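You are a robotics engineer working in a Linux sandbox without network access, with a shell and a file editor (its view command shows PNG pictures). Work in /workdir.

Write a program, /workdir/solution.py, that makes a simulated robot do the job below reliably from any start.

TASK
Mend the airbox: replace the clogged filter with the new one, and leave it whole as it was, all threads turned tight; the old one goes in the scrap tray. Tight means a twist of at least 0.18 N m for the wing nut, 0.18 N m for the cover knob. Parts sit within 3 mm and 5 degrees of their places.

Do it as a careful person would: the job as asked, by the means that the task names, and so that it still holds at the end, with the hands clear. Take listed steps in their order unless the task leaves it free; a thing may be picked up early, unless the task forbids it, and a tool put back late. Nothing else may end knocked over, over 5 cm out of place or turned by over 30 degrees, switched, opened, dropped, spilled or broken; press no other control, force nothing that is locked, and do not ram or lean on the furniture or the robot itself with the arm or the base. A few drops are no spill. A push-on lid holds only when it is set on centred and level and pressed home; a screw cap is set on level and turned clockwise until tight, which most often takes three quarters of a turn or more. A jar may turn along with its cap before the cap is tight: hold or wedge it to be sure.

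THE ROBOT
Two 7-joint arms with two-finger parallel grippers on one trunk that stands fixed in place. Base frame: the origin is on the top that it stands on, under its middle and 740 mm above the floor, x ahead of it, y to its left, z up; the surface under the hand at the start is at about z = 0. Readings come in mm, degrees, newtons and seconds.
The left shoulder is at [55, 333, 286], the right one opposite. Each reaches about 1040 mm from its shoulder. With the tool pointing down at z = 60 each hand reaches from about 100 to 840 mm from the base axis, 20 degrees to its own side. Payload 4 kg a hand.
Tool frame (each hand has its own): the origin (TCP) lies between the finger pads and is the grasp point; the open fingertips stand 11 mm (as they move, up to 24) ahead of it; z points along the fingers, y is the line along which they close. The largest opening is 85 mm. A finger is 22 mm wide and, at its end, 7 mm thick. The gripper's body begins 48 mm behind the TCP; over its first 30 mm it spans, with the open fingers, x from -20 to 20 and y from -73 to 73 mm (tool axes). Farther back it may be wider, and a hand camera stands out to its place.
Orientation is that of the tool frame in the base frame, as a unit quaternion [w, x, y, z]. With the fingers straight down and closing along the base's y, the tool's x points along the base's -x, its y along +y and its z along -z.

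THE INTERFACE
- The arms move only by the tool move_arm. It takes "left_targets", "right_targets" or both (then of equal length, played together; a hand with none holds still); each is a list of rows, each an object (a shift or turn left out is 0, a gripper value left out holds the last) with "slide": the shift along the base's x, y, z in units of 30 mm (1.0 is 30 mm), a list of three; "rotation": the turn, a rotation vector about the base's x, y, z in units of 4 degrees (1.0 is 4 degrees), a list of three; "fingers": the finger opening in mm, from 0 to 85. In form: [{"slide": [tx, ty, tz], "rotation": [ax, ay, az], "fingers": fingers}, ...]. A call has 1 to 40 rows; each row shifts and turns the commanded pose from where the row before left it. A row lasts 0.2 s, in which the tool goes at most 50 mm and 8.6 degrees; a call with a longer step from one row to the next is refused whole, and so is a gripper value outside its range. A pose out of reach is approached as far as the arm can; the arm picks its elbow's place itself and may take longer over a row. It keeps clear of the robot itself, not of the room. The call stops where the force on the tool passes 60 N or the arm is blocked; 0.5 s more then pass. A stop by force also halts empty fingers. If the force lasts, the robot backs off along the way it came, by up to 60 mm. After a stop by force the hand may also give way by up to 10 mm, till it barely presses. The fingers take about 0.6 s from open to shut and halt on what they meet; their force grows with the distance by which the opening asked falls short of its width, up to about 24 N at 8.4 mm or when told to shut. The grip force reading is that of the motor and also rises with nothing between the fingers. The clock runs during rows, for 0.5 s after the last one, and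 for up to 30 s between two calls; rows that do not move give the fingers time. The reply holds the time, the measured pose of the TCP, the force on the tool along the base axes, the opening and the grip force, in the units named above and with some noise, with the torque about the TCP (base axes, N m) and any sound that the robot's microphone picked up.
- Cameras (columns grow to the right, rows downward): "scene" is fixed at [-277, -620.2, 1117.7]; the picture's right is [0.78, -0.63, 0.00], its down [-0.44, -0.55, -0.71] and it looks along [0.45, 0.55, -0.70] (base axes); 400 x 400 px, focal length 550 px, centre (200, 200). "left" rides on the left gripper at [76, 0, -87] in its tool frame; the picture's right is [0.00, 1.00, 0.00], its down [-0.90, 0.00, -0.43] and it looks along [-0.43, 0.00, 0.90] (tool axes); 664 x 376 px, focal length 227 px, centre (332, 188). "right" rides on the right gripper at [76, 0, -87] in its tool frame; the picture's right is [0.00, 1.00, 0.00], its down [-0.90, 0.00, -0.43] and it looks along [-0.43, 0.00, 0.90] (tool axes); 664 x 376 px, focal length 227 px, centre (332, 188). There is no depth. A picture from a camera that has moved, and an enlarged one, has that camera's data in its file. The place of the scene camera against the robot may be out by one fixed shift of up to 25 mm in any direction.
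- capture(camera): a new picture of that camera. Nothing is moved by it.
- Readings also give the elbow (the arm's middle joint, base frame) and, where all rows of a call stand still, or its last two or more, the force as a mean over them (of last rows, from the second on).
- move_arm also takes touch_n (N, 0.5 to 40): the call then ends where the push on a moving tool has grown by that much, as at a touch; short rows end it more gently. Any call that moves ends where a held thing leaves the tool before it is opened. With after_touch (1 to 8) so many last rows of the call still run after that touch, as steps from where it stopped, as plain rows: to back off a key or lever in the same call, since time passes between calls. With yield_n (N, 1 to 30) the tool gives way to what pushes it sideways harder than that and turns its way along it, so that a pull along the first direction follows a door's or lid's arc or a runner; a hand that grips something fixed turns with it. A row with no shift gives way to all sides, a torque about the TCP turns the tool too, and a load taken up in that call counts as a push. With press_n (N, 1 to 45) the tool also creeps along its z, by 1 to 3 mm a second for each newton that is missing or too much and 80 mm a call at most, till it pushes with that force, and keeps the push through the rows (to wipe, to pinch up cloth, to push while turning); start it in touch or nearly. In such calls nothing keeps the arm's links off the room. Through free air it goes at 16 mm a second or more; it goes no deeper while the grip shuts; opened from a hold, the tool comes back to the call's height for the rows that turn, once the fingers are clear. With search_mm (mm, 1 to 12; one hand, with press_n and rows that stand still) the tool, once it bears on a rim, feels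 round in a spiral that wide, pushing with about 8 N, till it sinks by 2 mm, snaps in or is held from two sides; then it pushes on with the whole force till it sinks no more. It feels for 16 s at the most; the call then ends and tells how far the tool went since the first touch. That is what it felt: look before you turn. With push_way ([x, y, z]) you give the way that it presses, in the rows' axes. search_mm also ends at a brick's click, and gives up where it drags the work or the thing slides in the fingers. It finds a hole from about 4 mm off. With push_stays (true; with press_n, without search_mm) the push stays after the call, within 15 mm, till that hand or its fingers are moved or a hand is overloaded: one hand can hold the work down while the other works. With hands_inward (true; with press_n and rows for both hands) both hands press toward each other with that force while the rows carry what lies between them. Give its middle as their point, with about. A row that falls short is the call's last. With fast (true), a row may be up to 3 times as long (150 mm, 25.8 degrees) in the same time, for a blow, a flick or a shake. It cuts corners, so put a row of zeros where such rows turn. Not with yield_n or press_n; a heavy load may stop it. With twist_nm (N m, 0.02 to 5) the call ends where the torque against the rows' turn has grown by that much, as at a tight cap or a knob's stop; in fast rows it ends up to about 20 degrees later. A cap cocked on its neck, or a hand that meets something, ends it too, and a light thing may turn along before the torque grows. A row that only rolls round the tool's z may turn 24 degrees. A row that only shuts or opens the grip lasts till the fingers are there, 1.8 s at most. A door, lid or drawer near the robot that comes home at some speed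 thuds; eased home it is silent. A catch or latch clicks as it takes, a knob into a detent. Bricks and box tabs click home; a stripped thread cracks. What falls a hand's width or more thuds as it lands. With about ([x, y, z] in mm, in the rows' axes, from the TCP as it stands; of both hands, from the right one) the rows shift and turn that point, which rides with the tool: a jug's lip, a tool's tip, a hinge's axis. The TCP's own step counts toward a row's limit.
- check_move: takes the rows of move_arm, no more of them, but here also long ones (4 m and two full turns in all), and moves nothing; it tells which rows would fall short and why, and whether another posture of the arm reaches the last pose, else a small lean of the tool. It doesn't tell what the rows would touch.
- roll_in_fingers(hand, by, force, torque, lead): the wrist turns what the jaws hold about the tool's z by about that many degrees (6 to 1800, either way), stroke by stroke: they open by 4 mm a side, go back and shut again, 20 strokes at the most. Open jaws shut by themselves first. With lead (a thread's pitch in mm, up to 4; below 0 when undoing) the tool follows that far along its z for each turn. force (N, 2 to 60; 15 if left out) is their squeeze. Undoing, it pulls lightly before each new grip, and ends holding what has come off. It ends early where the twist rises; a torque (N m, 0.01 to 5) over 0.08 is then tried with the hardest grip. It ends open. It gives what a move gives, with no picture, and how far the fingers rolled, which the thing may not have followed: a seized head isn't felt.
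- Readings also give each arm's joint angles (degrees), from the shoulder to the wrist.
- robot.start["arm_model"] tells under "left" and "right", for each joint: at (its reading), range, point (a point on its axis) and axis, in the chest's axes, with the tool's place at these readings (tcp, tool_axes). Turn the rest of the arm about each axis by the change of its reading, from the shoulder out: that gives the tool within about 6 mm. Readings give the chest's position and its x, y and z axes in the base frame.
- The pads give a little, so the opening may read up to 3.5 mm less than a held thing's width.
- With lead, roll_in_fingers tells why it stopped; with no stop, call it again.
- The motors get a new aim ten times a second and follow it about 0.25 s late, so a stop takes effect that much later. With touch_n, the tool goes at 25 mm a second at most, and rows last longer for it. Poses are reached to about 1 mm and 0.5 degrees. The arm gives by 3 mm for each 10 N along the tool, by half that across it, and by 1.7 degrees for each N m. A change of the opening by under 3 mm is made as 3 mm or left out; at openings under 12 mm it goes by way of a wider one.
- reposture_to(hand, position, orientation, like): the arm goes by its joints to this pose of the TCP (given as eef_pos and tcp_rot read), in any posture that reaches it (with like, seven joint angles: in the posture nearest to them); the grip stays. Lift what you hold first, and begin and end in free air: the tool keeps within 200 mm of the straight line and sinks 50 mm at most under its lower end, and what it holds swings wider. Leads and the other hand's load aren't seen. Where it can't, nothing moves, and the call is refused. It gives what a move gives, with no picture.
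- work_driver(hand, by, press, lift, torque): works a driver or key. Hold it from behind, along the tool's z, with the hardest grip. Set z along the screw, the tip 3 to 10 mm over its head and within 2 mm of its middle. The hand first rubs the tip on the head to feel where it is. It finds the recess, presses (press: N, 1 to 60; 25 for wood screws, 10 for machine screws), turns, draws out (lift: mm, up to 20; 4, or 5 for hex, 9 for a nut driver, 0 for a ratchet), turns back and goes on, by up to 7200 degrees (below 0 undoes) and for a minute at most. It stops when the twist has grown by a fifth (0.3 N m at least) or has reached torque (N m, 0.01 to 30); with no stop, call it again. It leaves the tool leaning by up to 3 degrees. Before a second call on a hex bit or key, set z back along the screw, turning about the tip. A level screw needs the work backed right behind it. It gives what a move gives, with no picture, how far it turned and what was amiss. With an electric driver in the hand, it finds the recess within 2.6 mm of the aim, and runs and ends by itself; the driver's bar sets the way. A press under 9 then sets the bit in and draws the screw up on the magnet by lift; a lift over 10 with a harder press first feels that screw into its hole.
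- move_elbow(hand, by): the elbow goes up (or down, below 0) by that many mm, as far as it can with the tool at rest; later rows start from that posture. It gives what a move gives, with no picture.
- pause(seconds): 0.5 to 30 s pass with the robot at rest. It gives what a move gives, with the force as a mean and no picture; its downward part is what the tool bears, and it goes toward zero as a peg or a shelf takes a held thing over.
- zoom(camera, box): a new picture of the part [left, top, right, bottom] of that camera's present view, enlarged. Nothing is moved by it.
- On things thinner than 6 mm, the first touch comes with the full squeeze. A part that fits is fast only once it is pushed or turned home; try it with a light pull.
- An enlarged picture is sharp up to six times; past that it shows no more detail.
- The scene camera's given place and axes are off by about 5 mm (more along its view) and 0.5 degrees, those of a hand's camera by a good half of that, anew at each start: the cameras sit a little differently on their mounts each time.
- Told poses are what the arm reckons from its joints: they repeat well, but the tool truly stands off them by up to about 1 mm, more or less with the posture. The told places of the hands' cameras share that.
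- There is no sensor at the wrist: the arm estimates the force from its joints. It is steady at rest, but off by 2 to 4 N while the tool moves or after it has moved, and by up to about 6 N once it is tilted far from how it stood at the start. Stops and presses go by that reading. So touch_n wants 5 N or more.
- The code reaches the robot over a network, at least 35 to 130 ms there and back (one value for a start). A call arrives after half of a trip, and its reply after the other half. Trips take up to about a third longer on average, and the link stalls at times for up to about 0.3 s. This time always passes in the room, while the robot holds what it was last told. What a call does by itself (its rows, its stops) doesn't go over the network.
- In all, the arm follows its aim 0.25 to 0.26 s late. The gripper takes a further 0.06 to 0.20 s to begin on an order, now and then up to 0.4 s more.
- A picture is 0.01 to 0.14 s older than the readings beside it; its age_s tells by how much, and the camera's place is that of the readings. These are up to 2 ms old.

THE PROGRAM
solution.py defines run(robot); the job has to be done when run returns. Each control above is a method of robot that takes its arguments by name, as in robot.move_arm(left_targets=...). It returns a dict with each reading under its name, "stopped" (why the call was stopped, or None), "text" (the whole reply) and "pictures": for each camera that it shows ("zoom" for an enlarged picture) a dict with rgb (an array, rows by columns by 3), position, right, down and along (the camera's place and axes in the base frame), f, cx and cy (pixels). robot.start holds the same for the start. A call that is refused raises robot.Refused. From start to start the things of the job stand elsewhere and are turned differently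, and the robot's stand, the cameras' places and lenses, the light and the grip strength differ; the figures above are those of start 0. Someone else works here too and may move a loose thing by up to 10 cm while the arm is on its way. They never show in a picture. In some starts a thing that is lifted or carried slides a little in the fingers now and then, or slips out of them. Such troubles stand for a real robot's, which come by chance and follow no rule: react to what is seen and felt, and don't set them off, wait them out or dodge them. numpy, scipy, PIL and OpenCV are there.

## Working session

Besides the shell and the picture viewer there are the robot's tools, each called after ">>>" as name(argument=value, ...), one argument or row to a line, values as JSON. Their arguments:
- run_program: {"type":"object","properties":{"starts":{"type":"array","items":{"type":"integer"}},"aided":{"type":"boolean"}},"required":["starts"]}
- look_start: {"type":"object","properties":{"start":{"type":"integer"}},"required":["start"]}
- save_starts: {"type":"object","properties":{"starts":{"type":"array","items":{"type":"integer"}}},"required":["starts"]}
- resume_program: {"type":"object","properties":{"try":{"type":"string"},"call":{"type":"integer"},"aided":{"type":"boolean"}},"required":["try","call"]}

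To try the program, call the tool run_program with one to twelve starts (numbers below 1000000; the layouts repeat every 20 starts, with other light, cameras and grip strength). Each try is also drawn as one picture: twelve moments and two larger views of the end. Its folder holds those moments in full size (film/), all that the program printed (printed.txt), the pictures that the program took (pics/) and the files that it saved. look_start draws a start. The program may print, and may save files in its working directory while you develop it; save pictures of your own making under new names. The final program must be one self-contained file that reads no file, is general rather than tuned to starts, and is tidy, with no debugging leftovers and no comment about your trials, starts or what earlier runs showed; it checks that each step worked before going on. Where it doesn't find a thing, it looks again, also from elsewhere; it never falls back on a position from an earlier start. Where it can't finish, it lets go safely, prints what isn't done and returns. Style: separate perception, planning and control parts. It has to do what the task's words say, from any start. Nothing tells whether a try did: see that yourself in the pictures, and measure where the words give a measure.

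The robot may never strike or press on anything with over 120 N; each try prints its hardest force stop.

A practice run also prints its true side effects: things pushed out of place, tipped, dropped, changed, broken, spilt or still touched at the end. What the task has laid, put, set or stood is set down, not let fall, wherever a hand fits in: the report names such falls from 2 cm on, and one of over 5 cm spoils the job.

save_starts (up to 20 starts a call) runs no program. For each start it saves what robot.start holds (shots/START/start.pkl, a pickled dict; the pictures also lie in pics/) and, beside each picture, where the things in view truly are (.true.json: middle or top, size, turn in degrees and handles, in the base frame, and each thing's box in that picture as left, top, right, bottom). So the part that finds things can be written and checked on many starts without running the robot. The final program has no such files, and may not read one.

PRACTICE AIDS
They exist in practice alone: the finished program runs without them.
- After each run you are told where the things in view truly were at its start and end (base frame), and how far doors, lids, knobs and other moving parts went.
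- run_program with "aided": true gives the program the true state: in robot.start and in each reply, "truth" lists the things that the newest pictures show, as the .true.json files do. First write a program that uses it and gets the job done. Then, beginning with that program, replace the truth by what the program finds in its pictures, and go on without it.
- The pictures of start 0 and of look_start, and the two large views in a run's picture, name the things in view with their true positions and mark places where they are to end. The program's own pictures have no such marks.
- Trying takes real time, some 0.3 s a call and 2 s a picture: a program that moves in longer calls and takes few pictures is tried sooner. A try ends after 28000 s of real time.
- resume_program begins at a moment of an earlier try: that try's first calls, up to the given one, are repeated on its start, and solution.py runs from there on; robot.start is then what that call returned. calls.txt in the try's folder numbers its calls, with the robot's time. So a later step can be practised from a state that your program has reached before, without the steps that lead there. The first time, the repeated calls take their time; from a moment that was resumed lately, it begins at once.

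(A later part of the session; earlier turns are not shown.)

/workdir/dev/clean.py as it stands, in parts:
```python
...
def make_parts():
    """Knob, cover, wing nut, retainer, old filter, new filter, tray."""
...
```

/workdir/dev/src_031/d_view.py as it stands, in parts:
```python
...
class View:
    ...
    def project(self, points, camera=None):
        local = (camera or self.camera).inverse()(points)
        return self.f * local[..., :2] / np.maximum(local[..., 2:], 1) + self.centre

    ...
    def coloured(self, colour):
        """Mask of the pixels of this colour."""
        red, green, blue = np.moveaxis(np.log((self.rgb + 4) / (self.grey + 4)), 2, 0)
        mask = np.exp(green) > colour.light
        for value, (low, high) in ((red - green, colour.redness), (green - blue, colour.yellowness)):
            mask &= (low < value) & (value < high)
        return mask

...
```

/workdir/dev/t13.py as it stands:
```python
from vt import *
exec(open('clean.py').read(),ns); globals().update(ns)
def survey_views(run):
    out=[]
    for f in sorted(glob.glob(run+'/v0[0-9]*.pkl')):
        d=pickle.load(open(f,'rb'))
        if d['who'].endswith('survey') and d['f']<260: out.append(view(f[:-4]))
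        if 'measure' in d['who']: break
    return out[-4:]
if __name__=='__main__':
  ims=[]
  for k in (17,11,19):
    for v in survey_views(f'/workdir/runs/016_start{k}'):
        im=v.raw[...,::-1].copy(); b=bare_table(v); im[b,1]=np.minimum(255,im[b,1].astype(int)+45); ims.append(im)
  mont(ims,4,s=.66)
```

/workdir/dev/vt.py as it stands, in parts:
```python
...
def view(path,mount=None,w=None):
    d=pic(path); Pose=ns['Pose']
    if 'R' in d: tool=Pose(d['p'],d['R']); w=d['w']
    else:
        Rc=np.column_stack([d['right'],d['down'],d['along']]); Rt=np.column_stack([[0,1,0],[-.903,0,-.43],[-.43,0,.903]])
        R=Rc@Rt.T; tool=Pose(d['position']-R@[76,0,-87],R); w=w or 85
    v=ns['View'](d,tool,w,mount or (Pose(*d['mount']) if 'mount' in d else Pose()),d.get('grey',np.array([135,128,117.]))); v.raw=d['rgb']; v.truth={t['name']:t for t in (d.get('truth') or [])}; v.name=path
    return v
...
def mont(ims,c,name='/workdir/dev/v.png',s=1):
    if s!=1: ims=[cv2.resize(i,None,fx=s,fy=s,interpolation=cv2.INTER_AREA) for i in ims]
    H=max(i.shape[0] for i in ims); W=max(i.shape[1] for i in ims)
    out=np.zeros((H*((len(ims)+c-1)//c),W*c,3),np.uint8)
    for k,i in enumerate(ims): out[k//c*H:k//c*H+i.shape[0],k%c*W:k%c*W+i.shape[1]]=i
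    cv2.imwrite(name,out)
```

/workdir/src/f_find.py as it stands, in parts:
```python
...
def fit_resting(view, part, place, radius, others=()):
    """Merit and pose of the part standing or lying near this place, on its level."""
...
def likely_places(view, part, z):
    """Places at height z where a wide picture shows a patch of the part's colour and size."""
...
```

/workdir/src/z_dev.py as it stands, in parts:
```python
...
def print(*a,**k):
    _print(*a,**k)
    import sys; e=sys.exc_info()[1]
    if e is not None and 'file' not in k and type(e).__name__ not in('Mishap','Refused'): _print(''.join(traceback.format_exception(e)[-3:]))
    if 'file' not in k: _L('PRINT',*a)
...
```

```bash
cd /workdir/runs; grep -h "^CAL" 032_*/log.txt | sed 's/array//g; s/np.float64//' | cut -c1-150; grep -n "PRINT\|CHAOS\|wing nut met" 032_start61/log.txt | cut -c1-190 | sed -n 18,75p
```

```text
CAL (([ 0.39, -2.05, -5.42]), ([-0.2 ,  0.02, -0.02]), ([249.9 , 148.28,  36.  ]), ([249.82, 148.33, 124.  ]), (17.703436514146546))
CAL (([ 2.41, -4.31, -3.51]), ([-0.15, -0.  ,  0.03]), ([251.05, 149.81,  36.  ]), ([250.97, 149.85, 124.  ]), (17.732250096806297))
CAL (([-1.51, -4.29,  0.59]), ([0.06, 0.17, 0.19]), ([150.28,  49.63,  36.  ]), ([150.29,  49.61, 124.  ]), (18.216804066563043))
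CAL (([ 0.29, -0.6 , -1.28]), ([-0.19, -0.2 , -0.12]), ([150.32,  50.28,  36.  ]), ([150.3 ,  50.24, 124.  ]), (-17.995516632190316))
CAL (([-0.76,  1.26, -0.28]), ([-0.29,  0.07,  0.05]), ([200.07, -49.57,  36.  ]), ([200.1 , -49.51, 124.  ]), (-17.694645231516148))
CAL (([-1.04, -1.21,  3.51]), ([-0.16,  0.21,  0.13]), ([199.19, -49.72,  36.  ]), ([199.2 , -49.72, 124.  ]), (17.973964149545395))
CAL (([ 1.57, -2.65, -5.67]), ([-0.22,  0.03, -0.02]), ([251.4 , 149.48,  36.  ]), ([251.31, 149.6 , 124.  ]), (17.80220864047388))
CAL (([-0.34,  1.23, -1.39]), ([-0.01, -0.21, -0.17]), ([249.34, 149.6 ,  36.  ]), ([249.27, 149.67, 124.  ]), (-17.611149000572198))
CAL (([-0.38,  1.2 ,  2.75]), ([-0.15, -0.12,  0.  ]), ([249.88, 149.5 ,  36.  ]), ([249.96, 149.53, 124.  ]), (17.85317177060162))
CAL (([ 2.67, -0.55, -9.56]), ([-0.15,  0.03,  0.06]), ([249.54, 150.37,  36.  ]), ([249.59, 150.38, 124.  ]), (-17.68715663430706))
CAL (([0.4 , 1.26, 7.97]), ([-0.27, -0.  , -0.01]), ([149.92,  -0.97,  36.  ]), ([149.9 ,  -0.96, 124.  ]), (17.834316636461097))
CAL (([ 3.92, -1.15,  4.65]), ([-0.32,  0.19,  0.12]), ([150.3 ,  -0.12,  36.  ]), ([150.33,  -0.08, 124.  ]), (-18.010866014144312))
CAL (([-2.4 , -0.52,  0.35]), ([-0.04,  0.25,  0.14]), ([282.37, 212.8 ,  36.  ]), ([282.36, 212.81, 124.  ]), (9.369199771915675))
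CAL (([-0.78,  0.15,  5.8 ]), ([-0.34, -0.02, -0.01]), ([283.06, 211.93,  36.  ]), ([283.01, 211.89, 124.  ]), (9.165620567635102))
CAL (([-0.19, -0.13,  6.11]), ([-0.26,  0.24,  0.15]), ([199.78, 100.4 ,  36.  ]), ([199.75, 100.43, 124.  ]), (17.853486502619035))
CAL (([-1.88, -0.72,  3.57]), ([-0.48, -0.17, -0.03]), ([199.74,  99.86,  36.  ]), ([199.72,  99.8 , 124.  ]), (-17.90605591635986))
CAL (([-1.35, -1.98, -4.67]), ([-0.28,  0.24,  0.12]), ([282.76, 211.35,  36.  ]), ([282.82, 211.34, 124.  ]), (9.306940457480806))
CAL (([-1.41, -1.17, -5.37]), ([-0.23,  0.16,  0.11]), ([283.1 , 212.14,  36.  ]), ([283.11, 212.14, 124.  ]), (8.881710619009823))
CAL (([ 1.31, -1.12,  4.3 ]), ([-0.21, -0.2 , -0.12]), ([283.97, 212.5 ,  36.  ]), ([283.86, 212.53, 124.  ]), (9.293626392319254))
CAL (([ 2.85, -1.15, -3.04]), ([ 0.03, -0.05, -0.03]), ([282.88, 211.79,  36.  ]), ([282.82, 211.79, 124.  ]), (8.869483862930139))
250:   v046 on_axis take_off>pick_up>take>unscrew>check>on_stud wing nut met [0.69] [150.29  50.25 100.86] tilt 0.0 spin 67 col 0.80 T [150.0, 50.0, 111.0] [101.0, 120.0] 68.0 0 0.0s
257:   v047 recognise take_off>pick_up>take>unscrew>check>on_stud wing nut met [0.66, 0.68, 0.66] [150.2   50.62 101.12] tilt 0.0 spin 67 col 0.80 T [150.0, 50.0, 111.0] [102.0, 121.0] -113.
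258:   v047 on_axis take_off>pick_up>take>unscrew>check>on_stud wing nut met [0.56] [150.29  50.25 101.62] tilt 0.0 spin 66 col 0.80 T [150.0, 50.0, 111.0] [102.0, 121.0] -113.0 0 0.0s
264:   v048 recognise take_off>pick_up>take>unscrew>check>on_stud wing nut met [0.67, 0.68, 0.68] [150.39  50.37 101.99] tilt 0.0 spin 67 col 0.78 T [150.0, 50.0, 112.0] [103.0, 122.0] 67.0 
265:   v048 on_axis take_off>pick_up>take>unscrew>check>on_stud wing nut met [0.68] [150.3   50.24 102.21] tilt 0.0 spin 67 col 0.78 T [150.0, 50.0, 112.0] [103.0, 122.0] 67.0 0 0.0s
271:   v049 recognise take_off>pick_up>take>unscrew>check>on_stud wing nut met [0.7, 0.69, 0.69] [150.19  50.19 102.68] tilt 0.0 spin 67 col 0.79 T [150.0, 50.0, 113.0] [103.0, 122.0] -113.0
272:   v049 on_axis take_off>pick_up>take>unscrew>check>on_stud wing nut met [0.68] [150.29  50.25 102.55] tilt 0.0 spin 67 col 0.79 T [150.0, 50.0, 113.0] [103.0, 122.0] -113.0 0 0.0s
280:   v050 recognise take_off>pick_up>take>unscrew>check>on_stud wing nut met [0.72, 0.69, 0.71] [150.19  50.12 103.44] tilt 0.0 spin 67 col 0.79 T [150.0, 50.0, 113.0] [104.0, 123.0] 67.0 
281:   v050 on_axis take_off>pick_up>take>unscrew>check>on_stud wing nut met [0.7] [150.29  50.24 103.22] tilt 0.0 spin 67 col 0.79 T [150.0, 50.0, 113.0] [104.0, 123.0] 67.0 0 0.0s
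289:   v051 recognise take_off>pick_up>take>unscrew>check>on_stud wing nut met [0.68, 0.68, 0.44] [150.29  50.23 104.22] tilt 0.0 spin 67 col 0.79 T [150.0, 50.0, 114.0] [104.0, 123.0] -113.
290:   v051 on_axis take_off>pick_up>take>unscrew>check>on_stud wing nut met [0.68] [150.3   50.24 104.2 ] tilt 0.0 spin 67 col 0.79 T [150.0, 50.0, 114.0] [104.0, 123.0] -113.0 0 0.0s
305:   v053 recognise take_off>park>set_down>in_hand wing nut met [0.66, 0.65, 0.66] [280.31 230.93  29.49] tilt 0.9 spin -176 col 0.99 T [280.0, 231.0, 40.0] [30.0, 49.0] 3.0 0 0.2s
306:   v053 on_level take_off>park>set_down>in_hand wing nut met [0.65] [279.8  230.77  30.  ] tilt 0.1 spin -177 col 0.98 T [280.0, 231.0, 40.0] [30.0, 49.0] 3.0 0 0.0s
312:   v054 fit_resting take_off>resting wing nut met 0.68 [279.8  231.23   9.31] tilt 0.0 spin 3 col 1.00 T [279.0, 231.0, 10.0] [0.0, 19.0] 3.0 0 0.5s
313:   v054 on_level take_off>resting wing nut met [0.68] [279.7  231.22  -0.  ] tilt 0.0 spin 3 col 1.00 T [279.0, 231.0, 10.0] [0.0, 19.0] 3.0 0 0.0s
452:   v081 fit_resting put_on>locate>inspect>resting wing nut met 0.0 NONE T [245.0, 185.0, 10.0] [0.0, 19.0] -10.0 0 3.8s
454:   v083 fit_resting put_on>locate>sightings>scan wing nut met 0.27 [174.53  80.53  97.77] tilt 179.3 spin 66 col 0.28 T [245.0, 185.0, 10.0] [0.0, 19.0] -10.0 0 5.5s
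455:   v084 fit_resting put_on>locate>sightings>scan wing nut met 0.01 [168.18 210.61   8.48] tilt 117.5 spin -111 col 0.01 T [245.0, 185.0, 10.0] [0.0, 19.0] -10.0 0 5.0s
456:   v085 fit_resting put_on>locate>sightings>scan wing nut met 0.18 [165.82 180.17  10.21] tilt 94.3 spin -77 col 0.25 T [245.0, 185.0, 10.0] [0.0, 19.0] -10.0 0 6.3s
457:   v086 fit_resting put_on>locate>sightings>scan wing nut met 0.19 [170.16 193.51  10.97] tilt 177.7 spin -102 col 0.18 T [245.0, 185.0, 10.0] [0.0, 19.0] -10.0 0 7.5s
458:   v087 fit_resting put_on>locate>sightings>scan wing nut met 0.0 NONE T [245.0, 185.0, 10.0] [0.0, 19.0] -10.0 0 7.4s
459:   v088 fit_resting put_on>locate>sightings>scan wing nut met 0.23 [157.91 169.68  11.67] tilt 88.8 spin -98 col 0.19 T [245.0, 185.0, 10.0] [0.0, 19.0] -10.0 0 6.2s
460:   v089 fit_resting put_on>locate>sightings>scan wing nut met 0.0 NONE T [245.0, 185.0, 10.0] [0.0, 19.0] -10.0 0 5.7s
461:   v090 fit_resting put_on>locate>sightings>scan wing nut met 0.12 [172.95  44.69   9.78] tilt 98.0 spin -84 col 0.14 T [245.0, 185.0, 10.0] [0.0, 19.0] -10.0 0 9.1s
462:   v091 fit_resting put_on>locate>sightings>scan wing nut met 0.0 NONE T [245.0, 185.0, 10.0] [0.0, 19.0] -10.0 0 7.4s
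465:   v093 fit_resting put_on>locate>sightings>scan wing nut met 0.27 [183.68  70.34  98.58] tilt 177.8 spin 35 col 0.18 T [245.0, 185.0, 10.0] [0.0, 19.0] -10.0 0 7.5s
466:   v094 fit_resting put_on>locate>sightings>scan wing nut met 0.0 NONE T [245.0, 185.0, 10.0] [0.0, 19.0] -10.0 0 7.1s
467:   v095 fit_resting put_on>locate>sightings>scan wing nut met 0.28 [167.37 179.5    8.74] tilt 115.9 spin 91 col 0.70 T [245.0, 185.0, 10.0] [0.0, 19.0] -10.0 0 7.4s
468:   v096 fit_resting put_on>locate>sightings>scan wing nut met 0.21 [157.3  189.92  10.56] tilt 117.3 spin 92 col 0.17 T [245.0, 185.0, 10.0] [0.0, 19.0] -10.0 0 6.6s
469:   v097 fit_resting put_on>locate>sightings>scan wing nut met 0.0 NONE T [245.0, 185.0, 10.0] [0.0, 19.0] -10.0 0 5.5s
470:   v098 fit_resting put_on>locate>sightings>scan wing nut met 0.2 [156.83 171.37   9.58] tilt 117.3 spin 91 col 0.13 T [245.0, 185.0, 10.0] [0.0, 19.0] -10.0 0 5.7s
471:   v099 fit_resting put_on>locate>sightings>scan wing nut met 0.0 [137.08 210.73   7.15] tilt 96.8 spin -10 col 0.00 T [245.0, 185.0, 10.0] [0.0, 19.0] -10.0 0 5.7s
472:   v100 fit_resting put_on>locate>sightings>scan wing nut met 0.02 [169.12  55.29  11.38] tilt 0.0 spin 48 col 0.06 T [245.0, 185.0, 10.0] [0.0, 19.0] -10.0 0 6.0s
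473:   v101 fit_resting put_on>locate>sightings>scan wing nut met 0.17 [120.15  63.09  11.26] tilt 0.0 spin 29 col 0.35 T [245.0, 185.0, 10.0] [0.0, 19.0] -10.0 0 5.9s
475:   v103 fit_resting put_on>locate>sightings>scan wing nut met 0.29 [181.35  75.15  97.81] tilt 179.1 spin 157 col 0.14 T [245.0, 185.0, 10.0] [0.0, 19.0] -10.0 0 5.0s
476:   v104 fit_resting put_on>locate>sightings>scan wing nut met 0.03 [170.   202.63   9.11] tilt 98.6 spin 62 col 0.03 T [245.0, 185.0, 10.0] [0.0, 19.0] -10.0 0 5.4s
477:   v105 fit_resting put_on>locate>sightings>scan wing nut met 0.19 [242.33 184.19  11.31] tilt 2.6 spin 163 col 0.35 T [245.0, 185.0, 10.0] [0.0, 19.0] -10.0 0 7.5s
478:   v106 fit_resting put_on>locate>sightings>scan wing nut met 0.17 [160.13 195.47   7.98] tilt 115.0 spin 78 col 0.38 T [245.0, 185.0, 10.0] [0.0, 19.0] -10.0 0 7.7s
479:   v107 fit_resting put_on>locate>sightings>scan wing nut met 0.0 NONE T [245.0, 185.0, 10.0] [0.0, 19.0] -10.0 0 7.9s
480:   v108 fit_resting put_on>locate>sightings>scan wing nut met 0.21 [150.76 170.76  10.22] tilt 95.2 spin -108 col 0.17 T [245.0, 185.0, 10.0] [0.0, 19.0] -10.0 0 6.3s
481:   v109 fit_resting put_on>locate>sightings>scan wing nut met 0.19 [ 97.72 185.4    7.71] tilt 119.6 spin 84 col 0.12 T [245.0, 185.0, 10.0] [0.0, 19.0] -10.0 0 7.0s
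482:   v110 fit_resting put_on>locate>sightings>scan wing nut met 0.02 [174.83  46.11  11.09] tilt 0.0 spin 12 col 0.03 T [245.0, 185.0, 10.0] [0.0, 19.0] -10.0 0 8.7s
483:   v111 fit_resting put_on>locate>sightings>scan wing nut met 0.01 [114.88  66.55  11.42] tilt 88.1 spin 60 col 0.01 T [245.0, 185.0, 10.0] [0.0, 19.0] -10.0 0 6.8s
494:PRINT put on the wing nut: it is nowhere to be seen
503:   v117 fit_resting put_on>locate>sightings>scan wing nut met 0.28 [168.9   88.05  98.22] tilt 178.9 spin -0 col 0.28 T [245.0, 185.0, 10.0] [0.0, 19.0] -10.0 0 7.4s
504:   v118 fit_resting put_on>locate>sightings>scan wing nut met 0.01 [167.94 210.48   8.62] tilt 118.4 spin -113 col 0.01 T [245.0, 185.0, 10.0] [0.0, 19.0] -10.0 0 6.6s
505:   v119 fit_resting put_on>locate>sightings>scan wing nut met 0.16 [165.68 181.65  10.42] tilt 96.4 spin -119 col 0.25 T [245.0, 185.0, 10.0] [0.0, 19.0] -10.0 0 6.3s
506:   v120 fit_resting put_on>locate>sightings>scan wing nut met 0.2 [168.84 191.95  12.05] tilt 178.0 spin 74 col 0.30 T [245.0, 185.0, 10.0] [0.0, 19.0] -10.0 0 8.1s
507:   v121 fit_resting put_on>locate>sightings>scan wing nut met 0.0 NONE T [245.0, 185.0, 10.0] [0.0, 19.0] -10.0 0 5.5s
508:   v122 fit_resting put_on>locate>sightings>scan wing nut met 0.2 [157.59 169.36  11.36] tilt 89.3 spin -98 col 0.17 T [245.0, 185.0, 10.0] [0.0, 19.0] -10.0 0 6.2s
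509:   v123 fit_resting put_on>locate>sightings>scan wing nut met 0.0 NONE T [245.0, 185.0, 10.0] [0.0, 19.0] -10.0 0 5.6s
510:   v124 fit_resting put_on>locate>sightings>scan wing nut met 0.17 [170.39  47.2    9.79] tilt 96.6 spin -86 col 0.16 T [245.0, 185.0, 10.0] [0.0, 19.0] -10.0 0 6.2s
511:   v125 fit_resting put_on>locate>sightings>scan wing nut met 0.11 [132.78  61.11   9.64] tilt 97.4 spin 40 col 0.14 T [245.0, 185.0, 10.0] [0.0, 19.0] -10.0 0 6.0s
514:   v127 fit_resting put_on>locate>sightings>scan wing nut met 0.22 [182.13  74.77  99.38] tilt 177.3 spin 77 col 0.13 T [245.0, 185.0, 10.0] [0.0, 19.0] -10.0 0 5.7s
515:   v128 fit_resting put_on>locate>sightings>scan wing nut met 0.0 NONE T [245.0, 185.0, 10.0] [0.0, 19.0] -10.0 0 5.5s
516:   v129 fit_resting put_on>locate>sightings>scan wing nut met 0.3 [167.86 179.75   9.54] tilt 115.7 spin 92 col 0.70 T [245.0, 185.0, 10.0] [0.0, 19.0] -10.0 0 5.7s
517:   v130 fit_resting put_on>locate>sightings>scan wing nut met 0.15 [157.94 203.66   7.78] tilt 116.5 spin 80 col 0.18 T [245.0, 185.0, 10.0] [0.0, 19.0] -10.0 0 6.4s
518:   v131 fit_resting put_on>locate>sightings>scan wing nut met 0.0 NONE T [245.0, 185.0, 10.0] [0.0, 19.0] -10.0 0 6.9s
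```

```bash
cd /workdir/dev; cat src_031/d_view.py; cat > t35.py <<'EOF'
from t13 import *
r='/workdir/runs/032_start61/'
nut=make_parts()[2]; ims=[]
for k in (82,92,102):
    v=view(r+'v%03d'%k); im=v.raw[...,::-1].copy(); m=v.coloured(nut.colour); im2=im.copy(); im2[m]=(255,0,255)
    p=v.project(np.array([245,185,10.])); cv2.circle(im2,tuple(np.int32(p)),22,(0,255,0),1)
    print(v.grey,[q.round() for q in likely_places(v,nut,9)])
    ims+=[im[::-1,::-1].copy(),im2[::-1,::-1].copy()]
mont(ims,2)
EOF
python3 t35.py
```

```text
# ======================================================================================
# Perception
# ======================================================================================

class View:
    """One picture of a hand camera, with the hand's state and the picture's gradients."""

    def __init__(self, picture, tool, opening, mount, grey):
        axes = np.column_stack([picture[key] for key in ("right", "down", "along")])
        self.told = Pose(picture["position"], Rotation.from_matrix(axes).as_matrix())
        self.camera = self.told @ mount
        self.tool, self.opening, self.grey = tool, opening, grey
        self.f = picture["f"]
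        self.centre = np.array([picture["cx"], picture["cy"]]) - 0.5
        self.rgb = cv2.GaussianBlur(np.asarray(picture["rgb"], np.float32), (0, 0), 0.9)
        tone = 16 * np.sqrt(self.rgb + 10)
        self.slopes = [cv2.Sobel(tone, cv2.CV_32F, *order, scale=1 / 8) for order in ((1, 0), (0, 1))]
        self.steepness = np.sqrt((self.slopes[0] ** 2 + self.slopes[1] ** 2).mean(2))
        self.grain = max(0.25, np.percentile(self.steepness, 35))

    def project(self, points, camera=None):
        local = (camera or self.camera).inverse()(points)
        return self.f * local[..., :2] / np.maximum(local[..., 2:], 1) + self.centre

    def onto(self, pixels, z):
        """Where the rays through these pixels meet the level z."""
        flat = (np.asarray(pixels, float) - self.centre) / self.f
        rays = np.concatenate([flat, np.ones_like(flat[..., :1])], -1) @ self.camera.R.T
        return self.camera.p + rays * (z - self.camera.p[2]) / np.minimum(rays[..., 2:], -1e-3)

    def scale(self, point):
        """Pixels to the millimetre at a point."""
        return self.f / max(20.0, (point - self.camera.p) @ self.camera.axis)

    def shows(self, pixels, margin=3):
        size = np.array(self.rgb.shape[1::-1])
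        return ((pixels >= margin) & (pixels < size - 1 - margin)).all(-1)

    def sample(self, image, pixels):
        return cv2.remap(image, pixels.astype(np.float32), None, cv2.INTER_LINEAR,
                         borderMode=cv2.BORDER_CONSTANT)

    def table_pixels(self):
        """Pixels spread over the table's top in front of the robot."""
        pixels = self.project(np.mgrid[120:460:10, -400:400:10, 0:1].reshape(3, -1).T)
        return np.round(pixels[self.shows(pixels)]).astype(int)

    def coloured(self, colour):
        """Mask of the pixels of this colour."""
        red, green, blue = np.moveaxis(np.log((self.rgb + 4) / (self.grey + 4)), 2, 0)
        mask = np.exp(green) > colour.light
        for value, (low, high) in ((red - green, colour.redness), (green - blue, colour.yellowness)):
            mask &= (low < value) & (value < high)
        return mask

    def behind_fingers(self, points):
        into_tool = self.tool.inverse()
        start, eye = into_tool(points), into_tool(self.camera.p)
        hidden = np.zeros(len(points), bool)
        for side in (-1, 1):
            box = np.array([[-12, side * (self.opening / 2 - 0.5), -60],
                            [12, side * (self.opening / 2 + 20), fingertip(self.opening) + 1]])
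            cuts = (box[:, None] - start) / (eye - start + 1e-9)
            hidden |= np.maximum(cuts.min(0).max(1), 0) < cuts.max(0).min(1)
        return hidden

    def contour(self, shape, pose, others=()):
        """The model's visible edge points (in its frame), their pixels and their normals."""
        rows = shape.contour(pose.inverse()(self.camera.p))
        points = pose(rows[:, :3])
        pixels = self.project(points)
        along = self.project(points + 0.1 * rows[:, 3:] @ pose.R.T) - pixels
        keep = self.shows(pixels) & ~self.behind_fingers(points)
        keep &= np.linalg.norm(along, axis=1) > 0.025 * self.scale(pose.p)
        for other, place in others:
            into = place.inverse()
            keep &= ~other.hides(into(points), into(self.camera.p))
        return rows[keep, :3], pixels[keep], unit(along[keep, ::-1] * [1, -1])

    def edges_near(self, pixels, normals, reach):
        """For each point the offset of the likeliest edge along its normal, and its merit."""
        offsets = np.arange(-np.ceil(reach) - 1, np.ceil(reach) + 2)
        spots = pixels[:, None] + offsets[:, None] * normals[:, None]
        gx, gy = (self.sample(slope, spots) for slope in self.slopes)
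        nx, ny = normals[:, 0, None, None], normals[:, 1, None, None]
        across = np.sqrt(((gx * nx + gy * ny) ** 2).mean(2))
        along = np.sqrt(((gx * ny - gy * nx) ** 2).mean(2))
        before, here, after = across[:, :-2], across[:, 1:-1], across[:, 2:]
        clear = np.maximum(here - 1.8 * along[:, 1:-1] - 1.5 * self.grain, 0)
        merit = clear / (clear + 2 * self.grain) * (here >= before) * (here > after)
        best = (merit * np.exp(-(offsets[1:-1] / reach) ** 2)).argmax(1)
        pick = np.arange(len(best)), best
        fraction = (after - before)[pick] / (2 * (2 * here - before - after)[pick].clip(1e-6))
        return offsets[1:-1][best] + fraction.clip(-0.5, 0.5), merit[pick]
[147.45718 142.52122 129.82944] [array([724.,  69.,   9.]), array([158.,  35.,   9.]), array([123.,  41.,   9.]), array([602., 235.,   9.]), array([719., 319.,   9.]), array([475., 155.,   9.])]
[147.45718 142.52122 129.82944] [array([462., 167.,   9.]), array([148.,  33.,   9.])]
[147.45718 142.52122 129.82944] [array([ 510., -185.,    9.]), array([146.,  26.,   9.]), array([ 660., -138.,    9.]), array([717.,  97.,   9.]), array([ 461., -312.,    9.]), array([111.,  42.,   9.]), array([ 447., -354.,    9.]), array([464., 154.,   9.]), array([162., 183.,   9.])]
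```

View /workdir/dev/v.png

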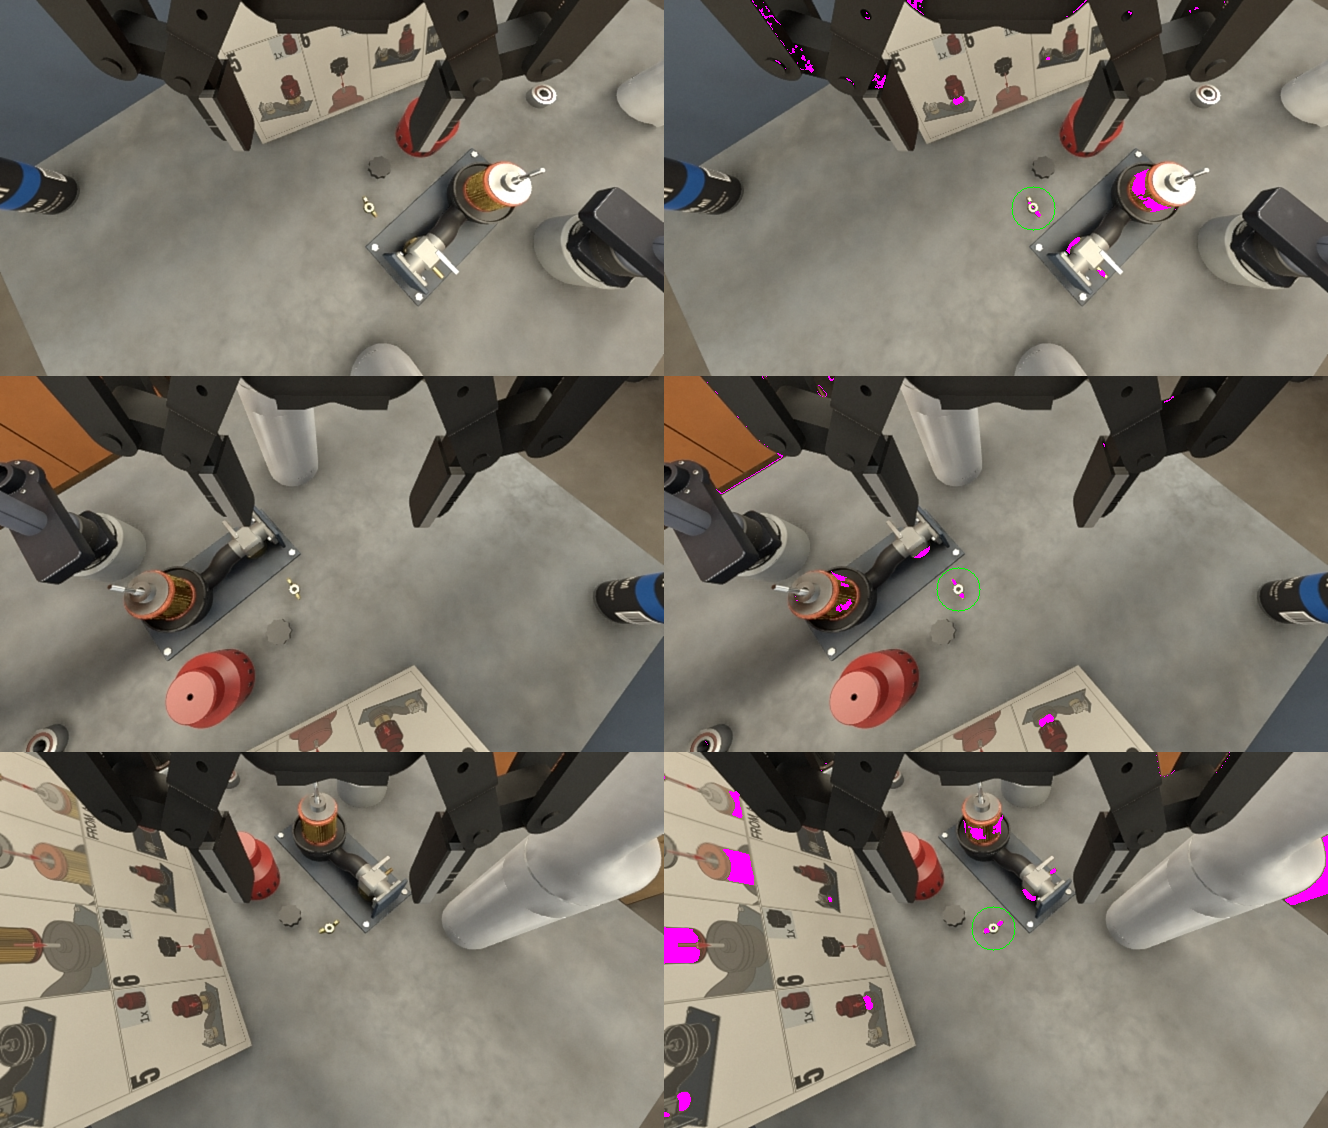

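```bash
cd /workdir/runs; grep -n "wing nut met" 032_start61/log.txt | awk -F'wing nut met ' '{split($2,a," "); if (a[1]+0>0.28 && $1 ~ /put_on>locate/) print}' | cut -c1-170 | head -30; grep -n "PRINT" 032_start61/log.txt; grep -c "fit_resting.*scan" 032_start61/log.txt
```

```text
475:   v103 fit_resting put_on>locate>sightings>scan wing nut met 0.29 [181.35  75.15  97.81] tilt 179.1 spin 157 col 0.14 T [245.0, 185.0, 10.0] [0.0, 19.0] -10.0 0 5.0s
516:   v129 fit_resting put_on>locate>sightings>scan wing nut met 0.3 [167.86 179.75   9.54] tilt 115.7 spin 92 col 0.70 T [245.0, 185.0, 10.0] [0.0, 19.0] -10.0 0 5.7s
524:   v137 fit_resting put_on>locate>sightings>scan wing nut met 0.29 [184.34  70.95  95.53] tilt 90.6 spin -104 col 0.27 T [245.0, 185.0, 10.0] [0.0, 19.0] -10.0 0 6.1s
566:   v163 fit_resting put_on>locate>sightings>scan wing nut met 0.29 [167.83 183.26   9.12] tilt 115.9 spin 90 col 0.69 T [245.0, 185.0, 10.0] [0.0, 19.0] -10.0 0 6.1s
574:   v171 fit_resting put_on>locate>sightings>scan wing nut met 0.31 [184.38  70.65  95.71] tilt 90.2 spin -105 col 0.29 T [245.0, 185.0, 10.0] [0.0, 19.0] -10.0 0 5.8s
654:   v221 fit_resting put_on>locate>sightings>scan wing nut met 0.32 [165.92  84.7   97.08] tilt 179.4 spin -26 col 0.13 T [245.0, 185.0, 10.0] [0.0, 19.0] -10.0 0 5.5s
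697:   v255 fit_resting put_on>locate>inspect>resting wing nut met 0.31 [177.07  78.67  92.62] tilt 117.4 spin 131 col 0.31 T [245.0, 185.0, 10.0] [0.0, 19.0] -10.0 0 3.7
716:   v257 fit_resting put_on>locate>inspect>resting wing nut met 0.31 [185.67  65.45  91.32] tilt 117.7 spin 109 col 0.16 T [245.0, 185.0, 10.0] [0.0, 19.0] -10.0 0 3.7
738:   v261 fit_resting put_on>locate>sightings>scan wing nut met 0.58 [245.95 184.86   9.47] tilt 0.0 spin 170 col 0.96 T [245.0, 185.0, 10.0] [0.0, 19.0] -10.0 0 1.0s
743:   v263 fit_resting put_on>locate>inspect>resting wing nut met 0.72 [244.89 185.24   9.44] tilt 0.0 spin 170 col 1.00 T [245.0, 185.0, 10.0] [0.0, 19.0] -10.0 0 0.6s
169:PRINT take off the cover: it slipped out of the fingers
494:PRINT put on the wing nut: it is nowhere to be seen
543:PRINT put on the wing nut: it is nowhere to be seen
598:PRINT put on the wing nut: it is nowhere to be seen
644:PRINT put on the wing nut: it is nowhere to be seen
706:PRINT put on the wing nut: the fingers did not close on it squarely
724:PRINT put on the wing nut: the fingers did not close on it squarely
881:PRINT The wing nut holds 0.63 N m.
1042:PRINT The cover knob holds 0.66 N m.
1057:PRINT The airbox is mended.
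136
```

```bash
cd /workdir/runs; f(){ n=$(grep -n "PRINT.*$2" $1/log.txt | head -1 | cut -d: -f1); sed -n "$((n-$3)),${n}p" $1/log.txt | sed -e 's/put_on>//; s/pick_up>//; s/ Mz [^ ]*//; s/ E \[[^]]*\]//' | cut -c1-215; echo; }; f 032_start79 "something lies" 18; f 032_start77 "did not get" 8;  f 032_start65 "no surface" 14
```

```text
#580 t966 l take>carry_aside>park>set_down>rise 2 [319.1  47.3  78.8] yaw 46 w 49.7 F [-1.1  0.3  0. ] J [ 17.  38. -44. 116.  40.  42.  48.] 
   v189 recognise take>carry_aside>park>set_down>in_hand new filter met [0.37, 0.33, 0.23] [339.    32.54  59.63] tilt 90.0 spin 156 col 0.62 T [320.0, 48.0, 62.0] [21.0, 103.0] 46.0 90 0.2s
   v189 on_level take>carry_aside>park>set_down>in_hand new filter met [0.37] [339.11  32.62  59.49] tilt 90.1 spin 156 col 0.62 T [320.0, 48.0, 62.0] [21.0, 103.0] 46.0 90 0.0s
#582 t969 l take>carry_aside>park>set_down>feel_down>rise 11 [319.7  47.6  45.8] yaw 46 w 49.7 F [-1.   0.4  2.2] J [ 20.  42. -40. 117.  44.  37.  45.] stopped in row 11 (left hand): the force on the tool changed b
#583 t970 l take>carry_aside>park>set_down>feel_down>rise 1 [319.8  47.4  45.8] yaw 46 w 49.7 F [-1.6  1.6  8.9] J [ 20.  42. -40. 117.  44.  37.  44.] 
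#584 t970 l take>carry_aside>park>set_down>feel_down>rise 1 [319.8  47.3  45.8] yaw 46 w 49.7 F [-1.   0.5  4. ] J [ 20.  42. -40. 117.  44.  37.  45.] 
#585 t972 l take>carry_aside>park>set_down>rise 3 [319.3  47.5  53.5] yaw 46 w 49.7 F [-1.   0.2 -0.2] J [ 19.  41. -41. 117.  44.  38.  45.] 
   v190 recognise take>carry_aside>park>set_down>in_hand new filter met [0.35, 0.32, 0.24] [338.97  32.81  34.3 ] tilt 90.4 spin 156 col 0.62 T [320.0, 48.0, 36.0] [-5.0, 77.0] 46.0 90 0.2s
   v190 on_level take>carry_aside>park>set_down>in_hand new filter met [0.35] [338.87  32.85  34.19] tilt 90.1 spin 156 col 0.62 T [320.0, 48.0, 36.0] [-5.0, 77.0] 46.0 90 0.0s
#587 t973 l take>carry_aside>park>set_down>feel_down>rise 5 [319.6  47.2  45.8] yaw 46 w 49.7 F [-0.7  0.5  2.4] J [ 20.  42. -40. 117.  44.  37.  45.] stopped in row 4 (left hand): the force on the tool changed by 
#588 t974 l take>carry_aside>park>set_down>feel_down>rise 1 [319.7  47.   45.8] yaw 46 w 49.7 F [-1.1  0.6  5.5] J [ 20.  42. -40. 117.  44.  37.  44.] 
#589 t975 l take>carry_aside>park>set_down>feel_down>rise 1 [319.4  47.1  45.8] yaw 46 w 49.7 F [-0.7  0.5  2.1] J [ 20.  42. -40. 117.  44.  37.  44.] 
#590 t976 l take>carry_aside>park>set_down>rise 3 [319.   47.2  53.8] yaw 46 w 49.7 F [-0.2  0.9 -0.2] J [ 19.  41. -41. 117.  43.  38.  45.] 
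   v191 recognise take>carry_aside>park>set_down>in_hand new filter met [0.32, 0.32, 0.23] [339.27  32.61  29.86] tilt 89.2 spin 156 col 0.58 T [320.0, 48.0, 37.0] [-4.0, 78.0] 46.0 90 0.4s
#592 t978 l take>carry_aside>park>set_down>feel_down>rise 4 [319.7  46.9  46.1] yaw 46 w 49.7 F [-0.4  1.3  1.9] J [ 20.  42. -40. 117.  44.  37.  45.] stopped in row 4 (left hand): the force on the tool changed by 
#593 t979 l take>carry_aside>park>set_down>feel_down>rise 1 [319.7  46.8  46.1] yaw 46 w 49.7 F [0.6 1.3 6.4] J [ 20.  42. -40. 117.  44.  37.  44.] 
#594 t980 l take>carry_aside>park>set_down>feel_down>rise 1 [319.7  46.8  46.1] yaw 46 w 49.7 F [-0.2  1.5  4.1] J [ 20.  42. -40. 117.  44.  37.  45.] 
#595 t981 l take>carry_aside>park>set_down>rise 3 [318.8  47.   53.5] yaw 46 w 49.7 F [-0.5  1.5  0.3] J [ 19.  41. -41. 117.  43.  38.  45.] 
PRINT put on the new filter: something lies where it was to stand

#367 t593 r take>carry_aside>park>set_down>release>fingers 3 [181.3 263.7  48.9] yaw -75 w 82.1 F [-1.5 -0.2 -1. ] J [ 51.  50. -27. 105. 102.  -2. -62.] 
#368 t595 r take>carry_aside>park>set_down>rise 3 [181.  263.6  91. ] yaw -75 w 82.1 F [-1.3  1.  -3. ] J [ 62.  42. -10. 105. 110. -15. -77.] 
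#369 t597 r take>locate>inspect>travel>fly>rise 7 [180.9 263.2 370.3] yaw -75 w 84.7 F [-1.1  0.  -2.2] J [  82.   20.   20.   81.  145.  -56. -126.] 
#370 t608 r take>locate>inspect>travel>fly>swing [330.4, -83.6, 369.7] J [37.8, 7.1, -5.2, 87.4, 0.9, 85.2, 46.3] like [43.  7.  0. 87.  0. 86. 46.] 
#371 t610 r take>locate>inspect>travel>cross 9 [178.5 268.4 300.5] yaw -90 w 84.7 F [-0.6  0.8  0. ] J [76. 46. -9. 39.  6. 96.  8.] 
#372 t611 r take>locate>inspect>travel>move 4 [179.6 269.5 274.1] yaw -90 w 84.7 F [-0.9  1.1 -1.3] J [ 75.  46. -10.  44.   6.  90.   8.] 
#373 t612 r take>locate>inspect>travel>move 3 [179.1 269.7 273.9] yaw -90 w 84.7 F [-0.6  1.  -1.4] J [ 75.  46. -10.  44.   6.  90.   8.] 
#374 t613 r take>locate>inspect>travel>move 3 [179.1 269.7 274. ] yaw -90 w 84.7 F [-0.7  1.1 -1.4] J [ 75.  46. -10.  44.   6.  90.   8.] 
PRINT put on the new filter: the right arm did not get where it was sent

#453 t779 l let_go>unload>park>travel>cross>move 1 [378.9  27.4  66.4] yaw -169 w 36.8 F [ 1.1  0.8 -0.9] J [ 102.   60.   26.  123.   78.   42. -175.] 
#454 t780 l let_go>unload>park>travel>cross>move 1 [379.7  26.5  78.3] yaw -169 w 36.8 F [ 2.2 -0.7  0.4] J [ 101.   60.   24.  122.   77.   47. -175.] 
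   v094 NOTICE let_go>unload>park>note_strays 0 
#456 t782 l let_go>unload>park>set_down>rise 2 [380.   25.   67.5] yaw -169 w 36.8 F [ 2.2 -1.7  0.4] J [ 102.   62.   25.  121.   77.   45. -176.] 
   v095 recognise let_go>unload>park>set_down>in_hand wing nut met [0.25, 0.2, 0.21] NONE T [394.0, 28.0, 58.0] [48.0, 68.0] 103.0 1 0.3s
   v095 recognise let_go>unload>park>set_down>in_hand wing nut met [0.61, 0.48, 0.43] [394.53  28.51  47.56] tilt 2.1 spin 103 col 0.99 T [394.0, 28.0, 58.0] [48.0, 68.0] 103.0 1 0.7s
#458 t783 l let_go>unload>park>set_down>feel_down>rise 10 [380.1  25.3  67.3] yaw -169 w 36.8 F [ 2.4 -1.6  0.6] J [ 102.   62.   25.  121.   77.   45. -176.] 
#459 t784 l let_go>unload>park>set_down>feel_down>rise 1 [380.1  25.3  67.3] yaw -169 w 36.8 F [ 2.4 -1.6  0.5] J [ 102.   62.   25.  121.   77.   45. -176.] 
#460 t789 l let_go>unload>park>set_down>feel_down>rise 21 [379.8  25.4 128.1] yaw -169 w 36.8 F [ 2.5 -1.7 -0.9] J [ 102.   52.   26.  124.   75.   48. -167.] 
#461 t790 l let_go>unload>park>set_down>rise 3 [379.7  26.4 136.1] yaw -169 w 36.8 F [ 1.8 -0.7 -0.2] J [ 102.   50.   26.  124.   75.   49. -166.] 
   v096 recognise let_go>unload>park>set_down>in_hand wing nut met [0.63, 0.63, 0.64] [393.79  29.28 117.13] tilt 1.2 spin 103 col 1.00 T [394.0, 29.0, 127.0] [117.0, 137.0] 103.0 1 0.2s
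   v096 on_level let_go>unload>park>set_down>in_hand wing nut met [0.61] [394.11  29.4  116.14] tilt 2.2 spin 103 col 1.00 T [394.0, 29.0, 127.0] [117.0, 137.0] 103.0 1 0.0s
#463 t795 l let_go>unload>park>set_down>feel_down>rise 17 [379.7  25.6  69.7] yaw -169 w 36.8 F [ 1.1 -1.   0.6] J [ 102.   62.   26.  122.   77.   45. -175.] 
#464 t796 l let_go>unload>park>set_down>feel_down>rise 1 [380.   25.7  67.3] yaw -169 w 36.8 F [-0.2  0.5 -0.1] J [ 102.   62.   26.  122.   77.   45. -176.] 
PRINT clearing the left hand: it met no surface to stand on
```

```bash
cd /workdir/runs; for r in 032_start77 032_start86 031_start97 031_start86 029_start137 029_start126 029_start66 030_start77; do echo $r; grep "set_down>release" $r/log.txt | sed -e 's/ yaw.*//' | awk '{printf "%s:%s ", $3, substr($4,1,8); for(i=5;i<=NF;i++) printf "%s ", $i; printf "| "}'; echo; done; n=$(grep -n "PRINT.*did not get" 032_start77/log.txt | cut -d: -f1); sed -n "$n,$((n+22))p" 032_start77/log.txt | sed -e 's/put_on>//; s/pick_up>//; s/ F \[[^]]*\] Mz [^ ]*//; s/ E \[[^]]*\]//' | cut -c1-170; n=$(grep -n "PRINT.*did not get" 031_start97/log.txt | cut -d: -f1); sed -n "$((n-6)),${n}p" 031_start97/log.txt | sed -e 's/put_on>//; s/pick_up>//; s/ Mz [^ ]*//' | cut -c1-200
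```

```text
032_start77
r:take_off 3 [180.4 110.4 28.5] | r:take_off 3 [221.4 -50. 91. ] | r:take_off 3 [420.2 190.1 24.1] | r:take_off 3 [239.2 70.6 28.8] | r:scrap>pu 3 [ 105. -139.9 52. ] | r:put_on>p 3 [181.3 263.7 48.9] | 
032_start86
r:take_off 3 [180.2 109.4 91. ] | r:take_off 3 [299.9 -30. 25.2] | r:let_go>u 3 [ 300.5 -125.2 61. ] | r:scrap>pu 3 [ 102. -135.2 53. ] | 
031_start97
r:take_off 3 [180.4 90.2 28.8] | r:take_off 3 [221.2 -30.1 91.4] | r:take_off 3 [400.1 169.7 24.2] | r:take_off 3 [220. 310.3 28.8] | r:scrap>pu 3 [ 107.1 -144. 52.8] | l:let_go>u 3 [577.9 -89.4 50.1] | 
031_start86
r:take_off 3 [279.9 51.1 27.6] | r:take_off 3 [180.2 110.5 90.9] | r:take_off 3 [220.7 -29.9 28.7] | r:scrap>pu 3 [ 101.2 -136.2 54.5] | l:put_on>p 3 [ 318.3 -129.9 49.9] | 
029_start137

029_start126

029_start66

030_start77
r:take_off 3 [179.6 109.7 27.6] | r:take_off 3 [220.4 -48.9 90.6] | r:take_off 3 [399.5 169.9 23.5] | 
PRINT put on the new filter: the right arm did not get where it was sent
#375 t614 r let_go>withdraw>fingers 3 [179.1 269.7 273.9] yaw -90 w 84.7 J [ 75.  46. -10.  44.   6.  90.   8.] 
#376 t614 r let_go>withdraw>rise 1 [179.1 269.7 273.9] yaw -90 w 84.7 J [ 75.  46. -10.  44.   6.  90.   8.] 
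#377 t616 l let_go>withdraw>fingers 3 [280.  560.2 420.4] yaw -180 w 85.1 J [-39.   0.   8.  85.  -0.  94.  47.] 
#378 t616 l let_go>withdraw>rise 1 [280.  560.2 420.4] yaw -180 w 85.1 J [-39.   0.   8.  85.  -0.  94.  47.] 
#379 t619 r locate>inspect>travel>cross 8 [178.6 268.1 150.1] yaw -120 w 84.7 J [ 78.  48.  -1.  62.   1.  70. -19.] 
   v071 NOTICE locate>inspect>note_strays 0 
#381 t620 r locate>inspect>travel>cross 2 [178.9 268.6  91.9] yaw -120 w 84.7 J [ 78.  52.  -2.  66.   1.  63. -20.] 
   v072 fit_resting locate>inspect>resting new filter met 0.55 [179.46 269.64  24.44] tilt 0.0 spin 60 col 0.76 T [179.0, 270.0, 25.0] [0.0, 50.0] -59.0 0 0.1s
   v072 on_level locate>inspect>resting new filter met [0.53] [179.55 269.82  -0.01] tilt 0.0 spin 60 col 0.76 T [179.0, 270.0, 25.0] [0.0, 50.0] -59.0 0 0.0s
#383 t622 r take>grasp>travel>cross 8 [179.  268.9  92. ] yaw -150 w 84.7 J [ 81.  52.   6.  65.  -5.  63. -46.] 
#384 t623 r take>grasp>move 1 [179.3 269.   92.4] yaw -150 w 84.7 J [ 81.  52.   6.  66.  -5.  63. -46.] 
#385 t626 r take>grasp>feel_down>rise 11 [178.9 269.2  50.3] yaw -150 w 84.7 J [ 81.  55.   5.  67.  -5.  58. -46.] 
#386 t628 r take>grasp>_close>close>fingers 3 [178.9 269.3  50.7] yaw -150 w 58.1 J [ 81.  55.   6.  67.  -5.  58. -46.] 
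#387 t629 r take>rise 3 [179.4 269.8  62.7] yaw -150 w 58.1 J [ 81.  54.   6.  67.  -5.  59. -46.] 
   v073 recognise slip_on>in_hand new filter met [0.55, 0.55, 0.3] [179.39 269.52  11.05] tilt 0.6 spin 60 col 0.73 T [180.0, 270.0, 37.0] [12.0, 62.0] -59.0 0 0.3s
   v073 on_level slip_on>in_hand new filter met [0.49] [180.36 270.    11.99] tilt 0.0 spin 60 col 0.73 T [180.0, 270.0, 37.0] [12.0, 62.0] -59.0 0 0.0s
#389 t632 r slip_on>travel>rise 7 [179.1 268.5 194.8] yaw -150 w 58.1 J [ 82.  46.   7.  57.  -5.  77. -46.] 
#390 t634 r slip_on>travel>cross 9 [234.4 238.8 195.5] yaw -82 w 58.1 J [69. 44. -9. 61.  6. 75. 21.] 
#391 t636 r slip_on>travel>cross 8 [283.5 211.7 194.6] yaw -22 w 58.1 J [ 57.  45. -22.  63.  16.  75.  81.] 
   v074 recognise slip_on>in_hand new filter met [0.56, 0.55, 0.38] [283.   211.05 143.3 ] tilt 0.6 spin -172 col 0.85 T [283.0, 212.0, 169.0] [144.0, 194.0] 70.0 0 0.2s
   v074 on_level slip_on>in_hand new filter met [0.56] [282.2  211.5  143.88] tilt 0.1 spin -172 col 0.85 T [283.0, 212.0, 169.0] [144.0, 194.0] 70.0 0 0.0s
#393 t637 r slip_on>move 1 [283.3 211.8 194.8] yaw -22 w 58.1 J [ 57.  45. -22.  63.  16.  75.  80.] 
#308 t519 l take>carry_aside>park>travel>cross 9 [496.5 188.5 336.8] yaw 180 w 58.0 F [ 0.2 -0.2 -0.2] J [ 12.  21.  -9.  76.   3.  84. -21.] E [205. 305. 680.] 
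#309 t522 l take>carry_aside>park>travel>cross 8 [499.   18.4 337.2] yaw 180 w 58.0 F [-1.3 -0.6 -0.1] J [ 30.  32. -10.  57.   6.  91. -39.] E [257. 222. 641.] 
#310 t524 l take>carry_aside>park>travel>cross 8 [ 500.  -140.5  335.9] yaw -180 w 58.0 F [ 0.3 -1.4 -2.9] J [ 47.  60.  -7.   2.   8. 117. -47.] E [312.  68. 498.] 
#311 t525 l take>carry_aside>park>travel>cross>move 1 [ 500.1 -140.3  336.2] yaw -180 w 58.0 F [ 0.4 -1.1 -2. ] J [ 47.  60.  -7.   2.   8. 117. -47.] E [312.  68. 498.] 
#312 t526 l take>carry_aside>park>travel>cross>move 1 [ 498.9 -142.4  335.3] yaw -180 w 58.0 F [ 1.3 -0.7 -1.8] J [ 47.  60.  -7.   3.   8. 117. -47.] E [310.  68. 500.] 
#313 t526 l take>carry_aside>park>travel>cross>move 1 [ 498.4 -143.2  335.7] yaw -180 w 58.0 F [ 1.5 -1.1 -1.4] J [ 47.  60.  -7.   3.   8. 117. -47.] E [310.  67. 499.] 
PRINT put on the new filter: the left arm did not get where it was sent
```

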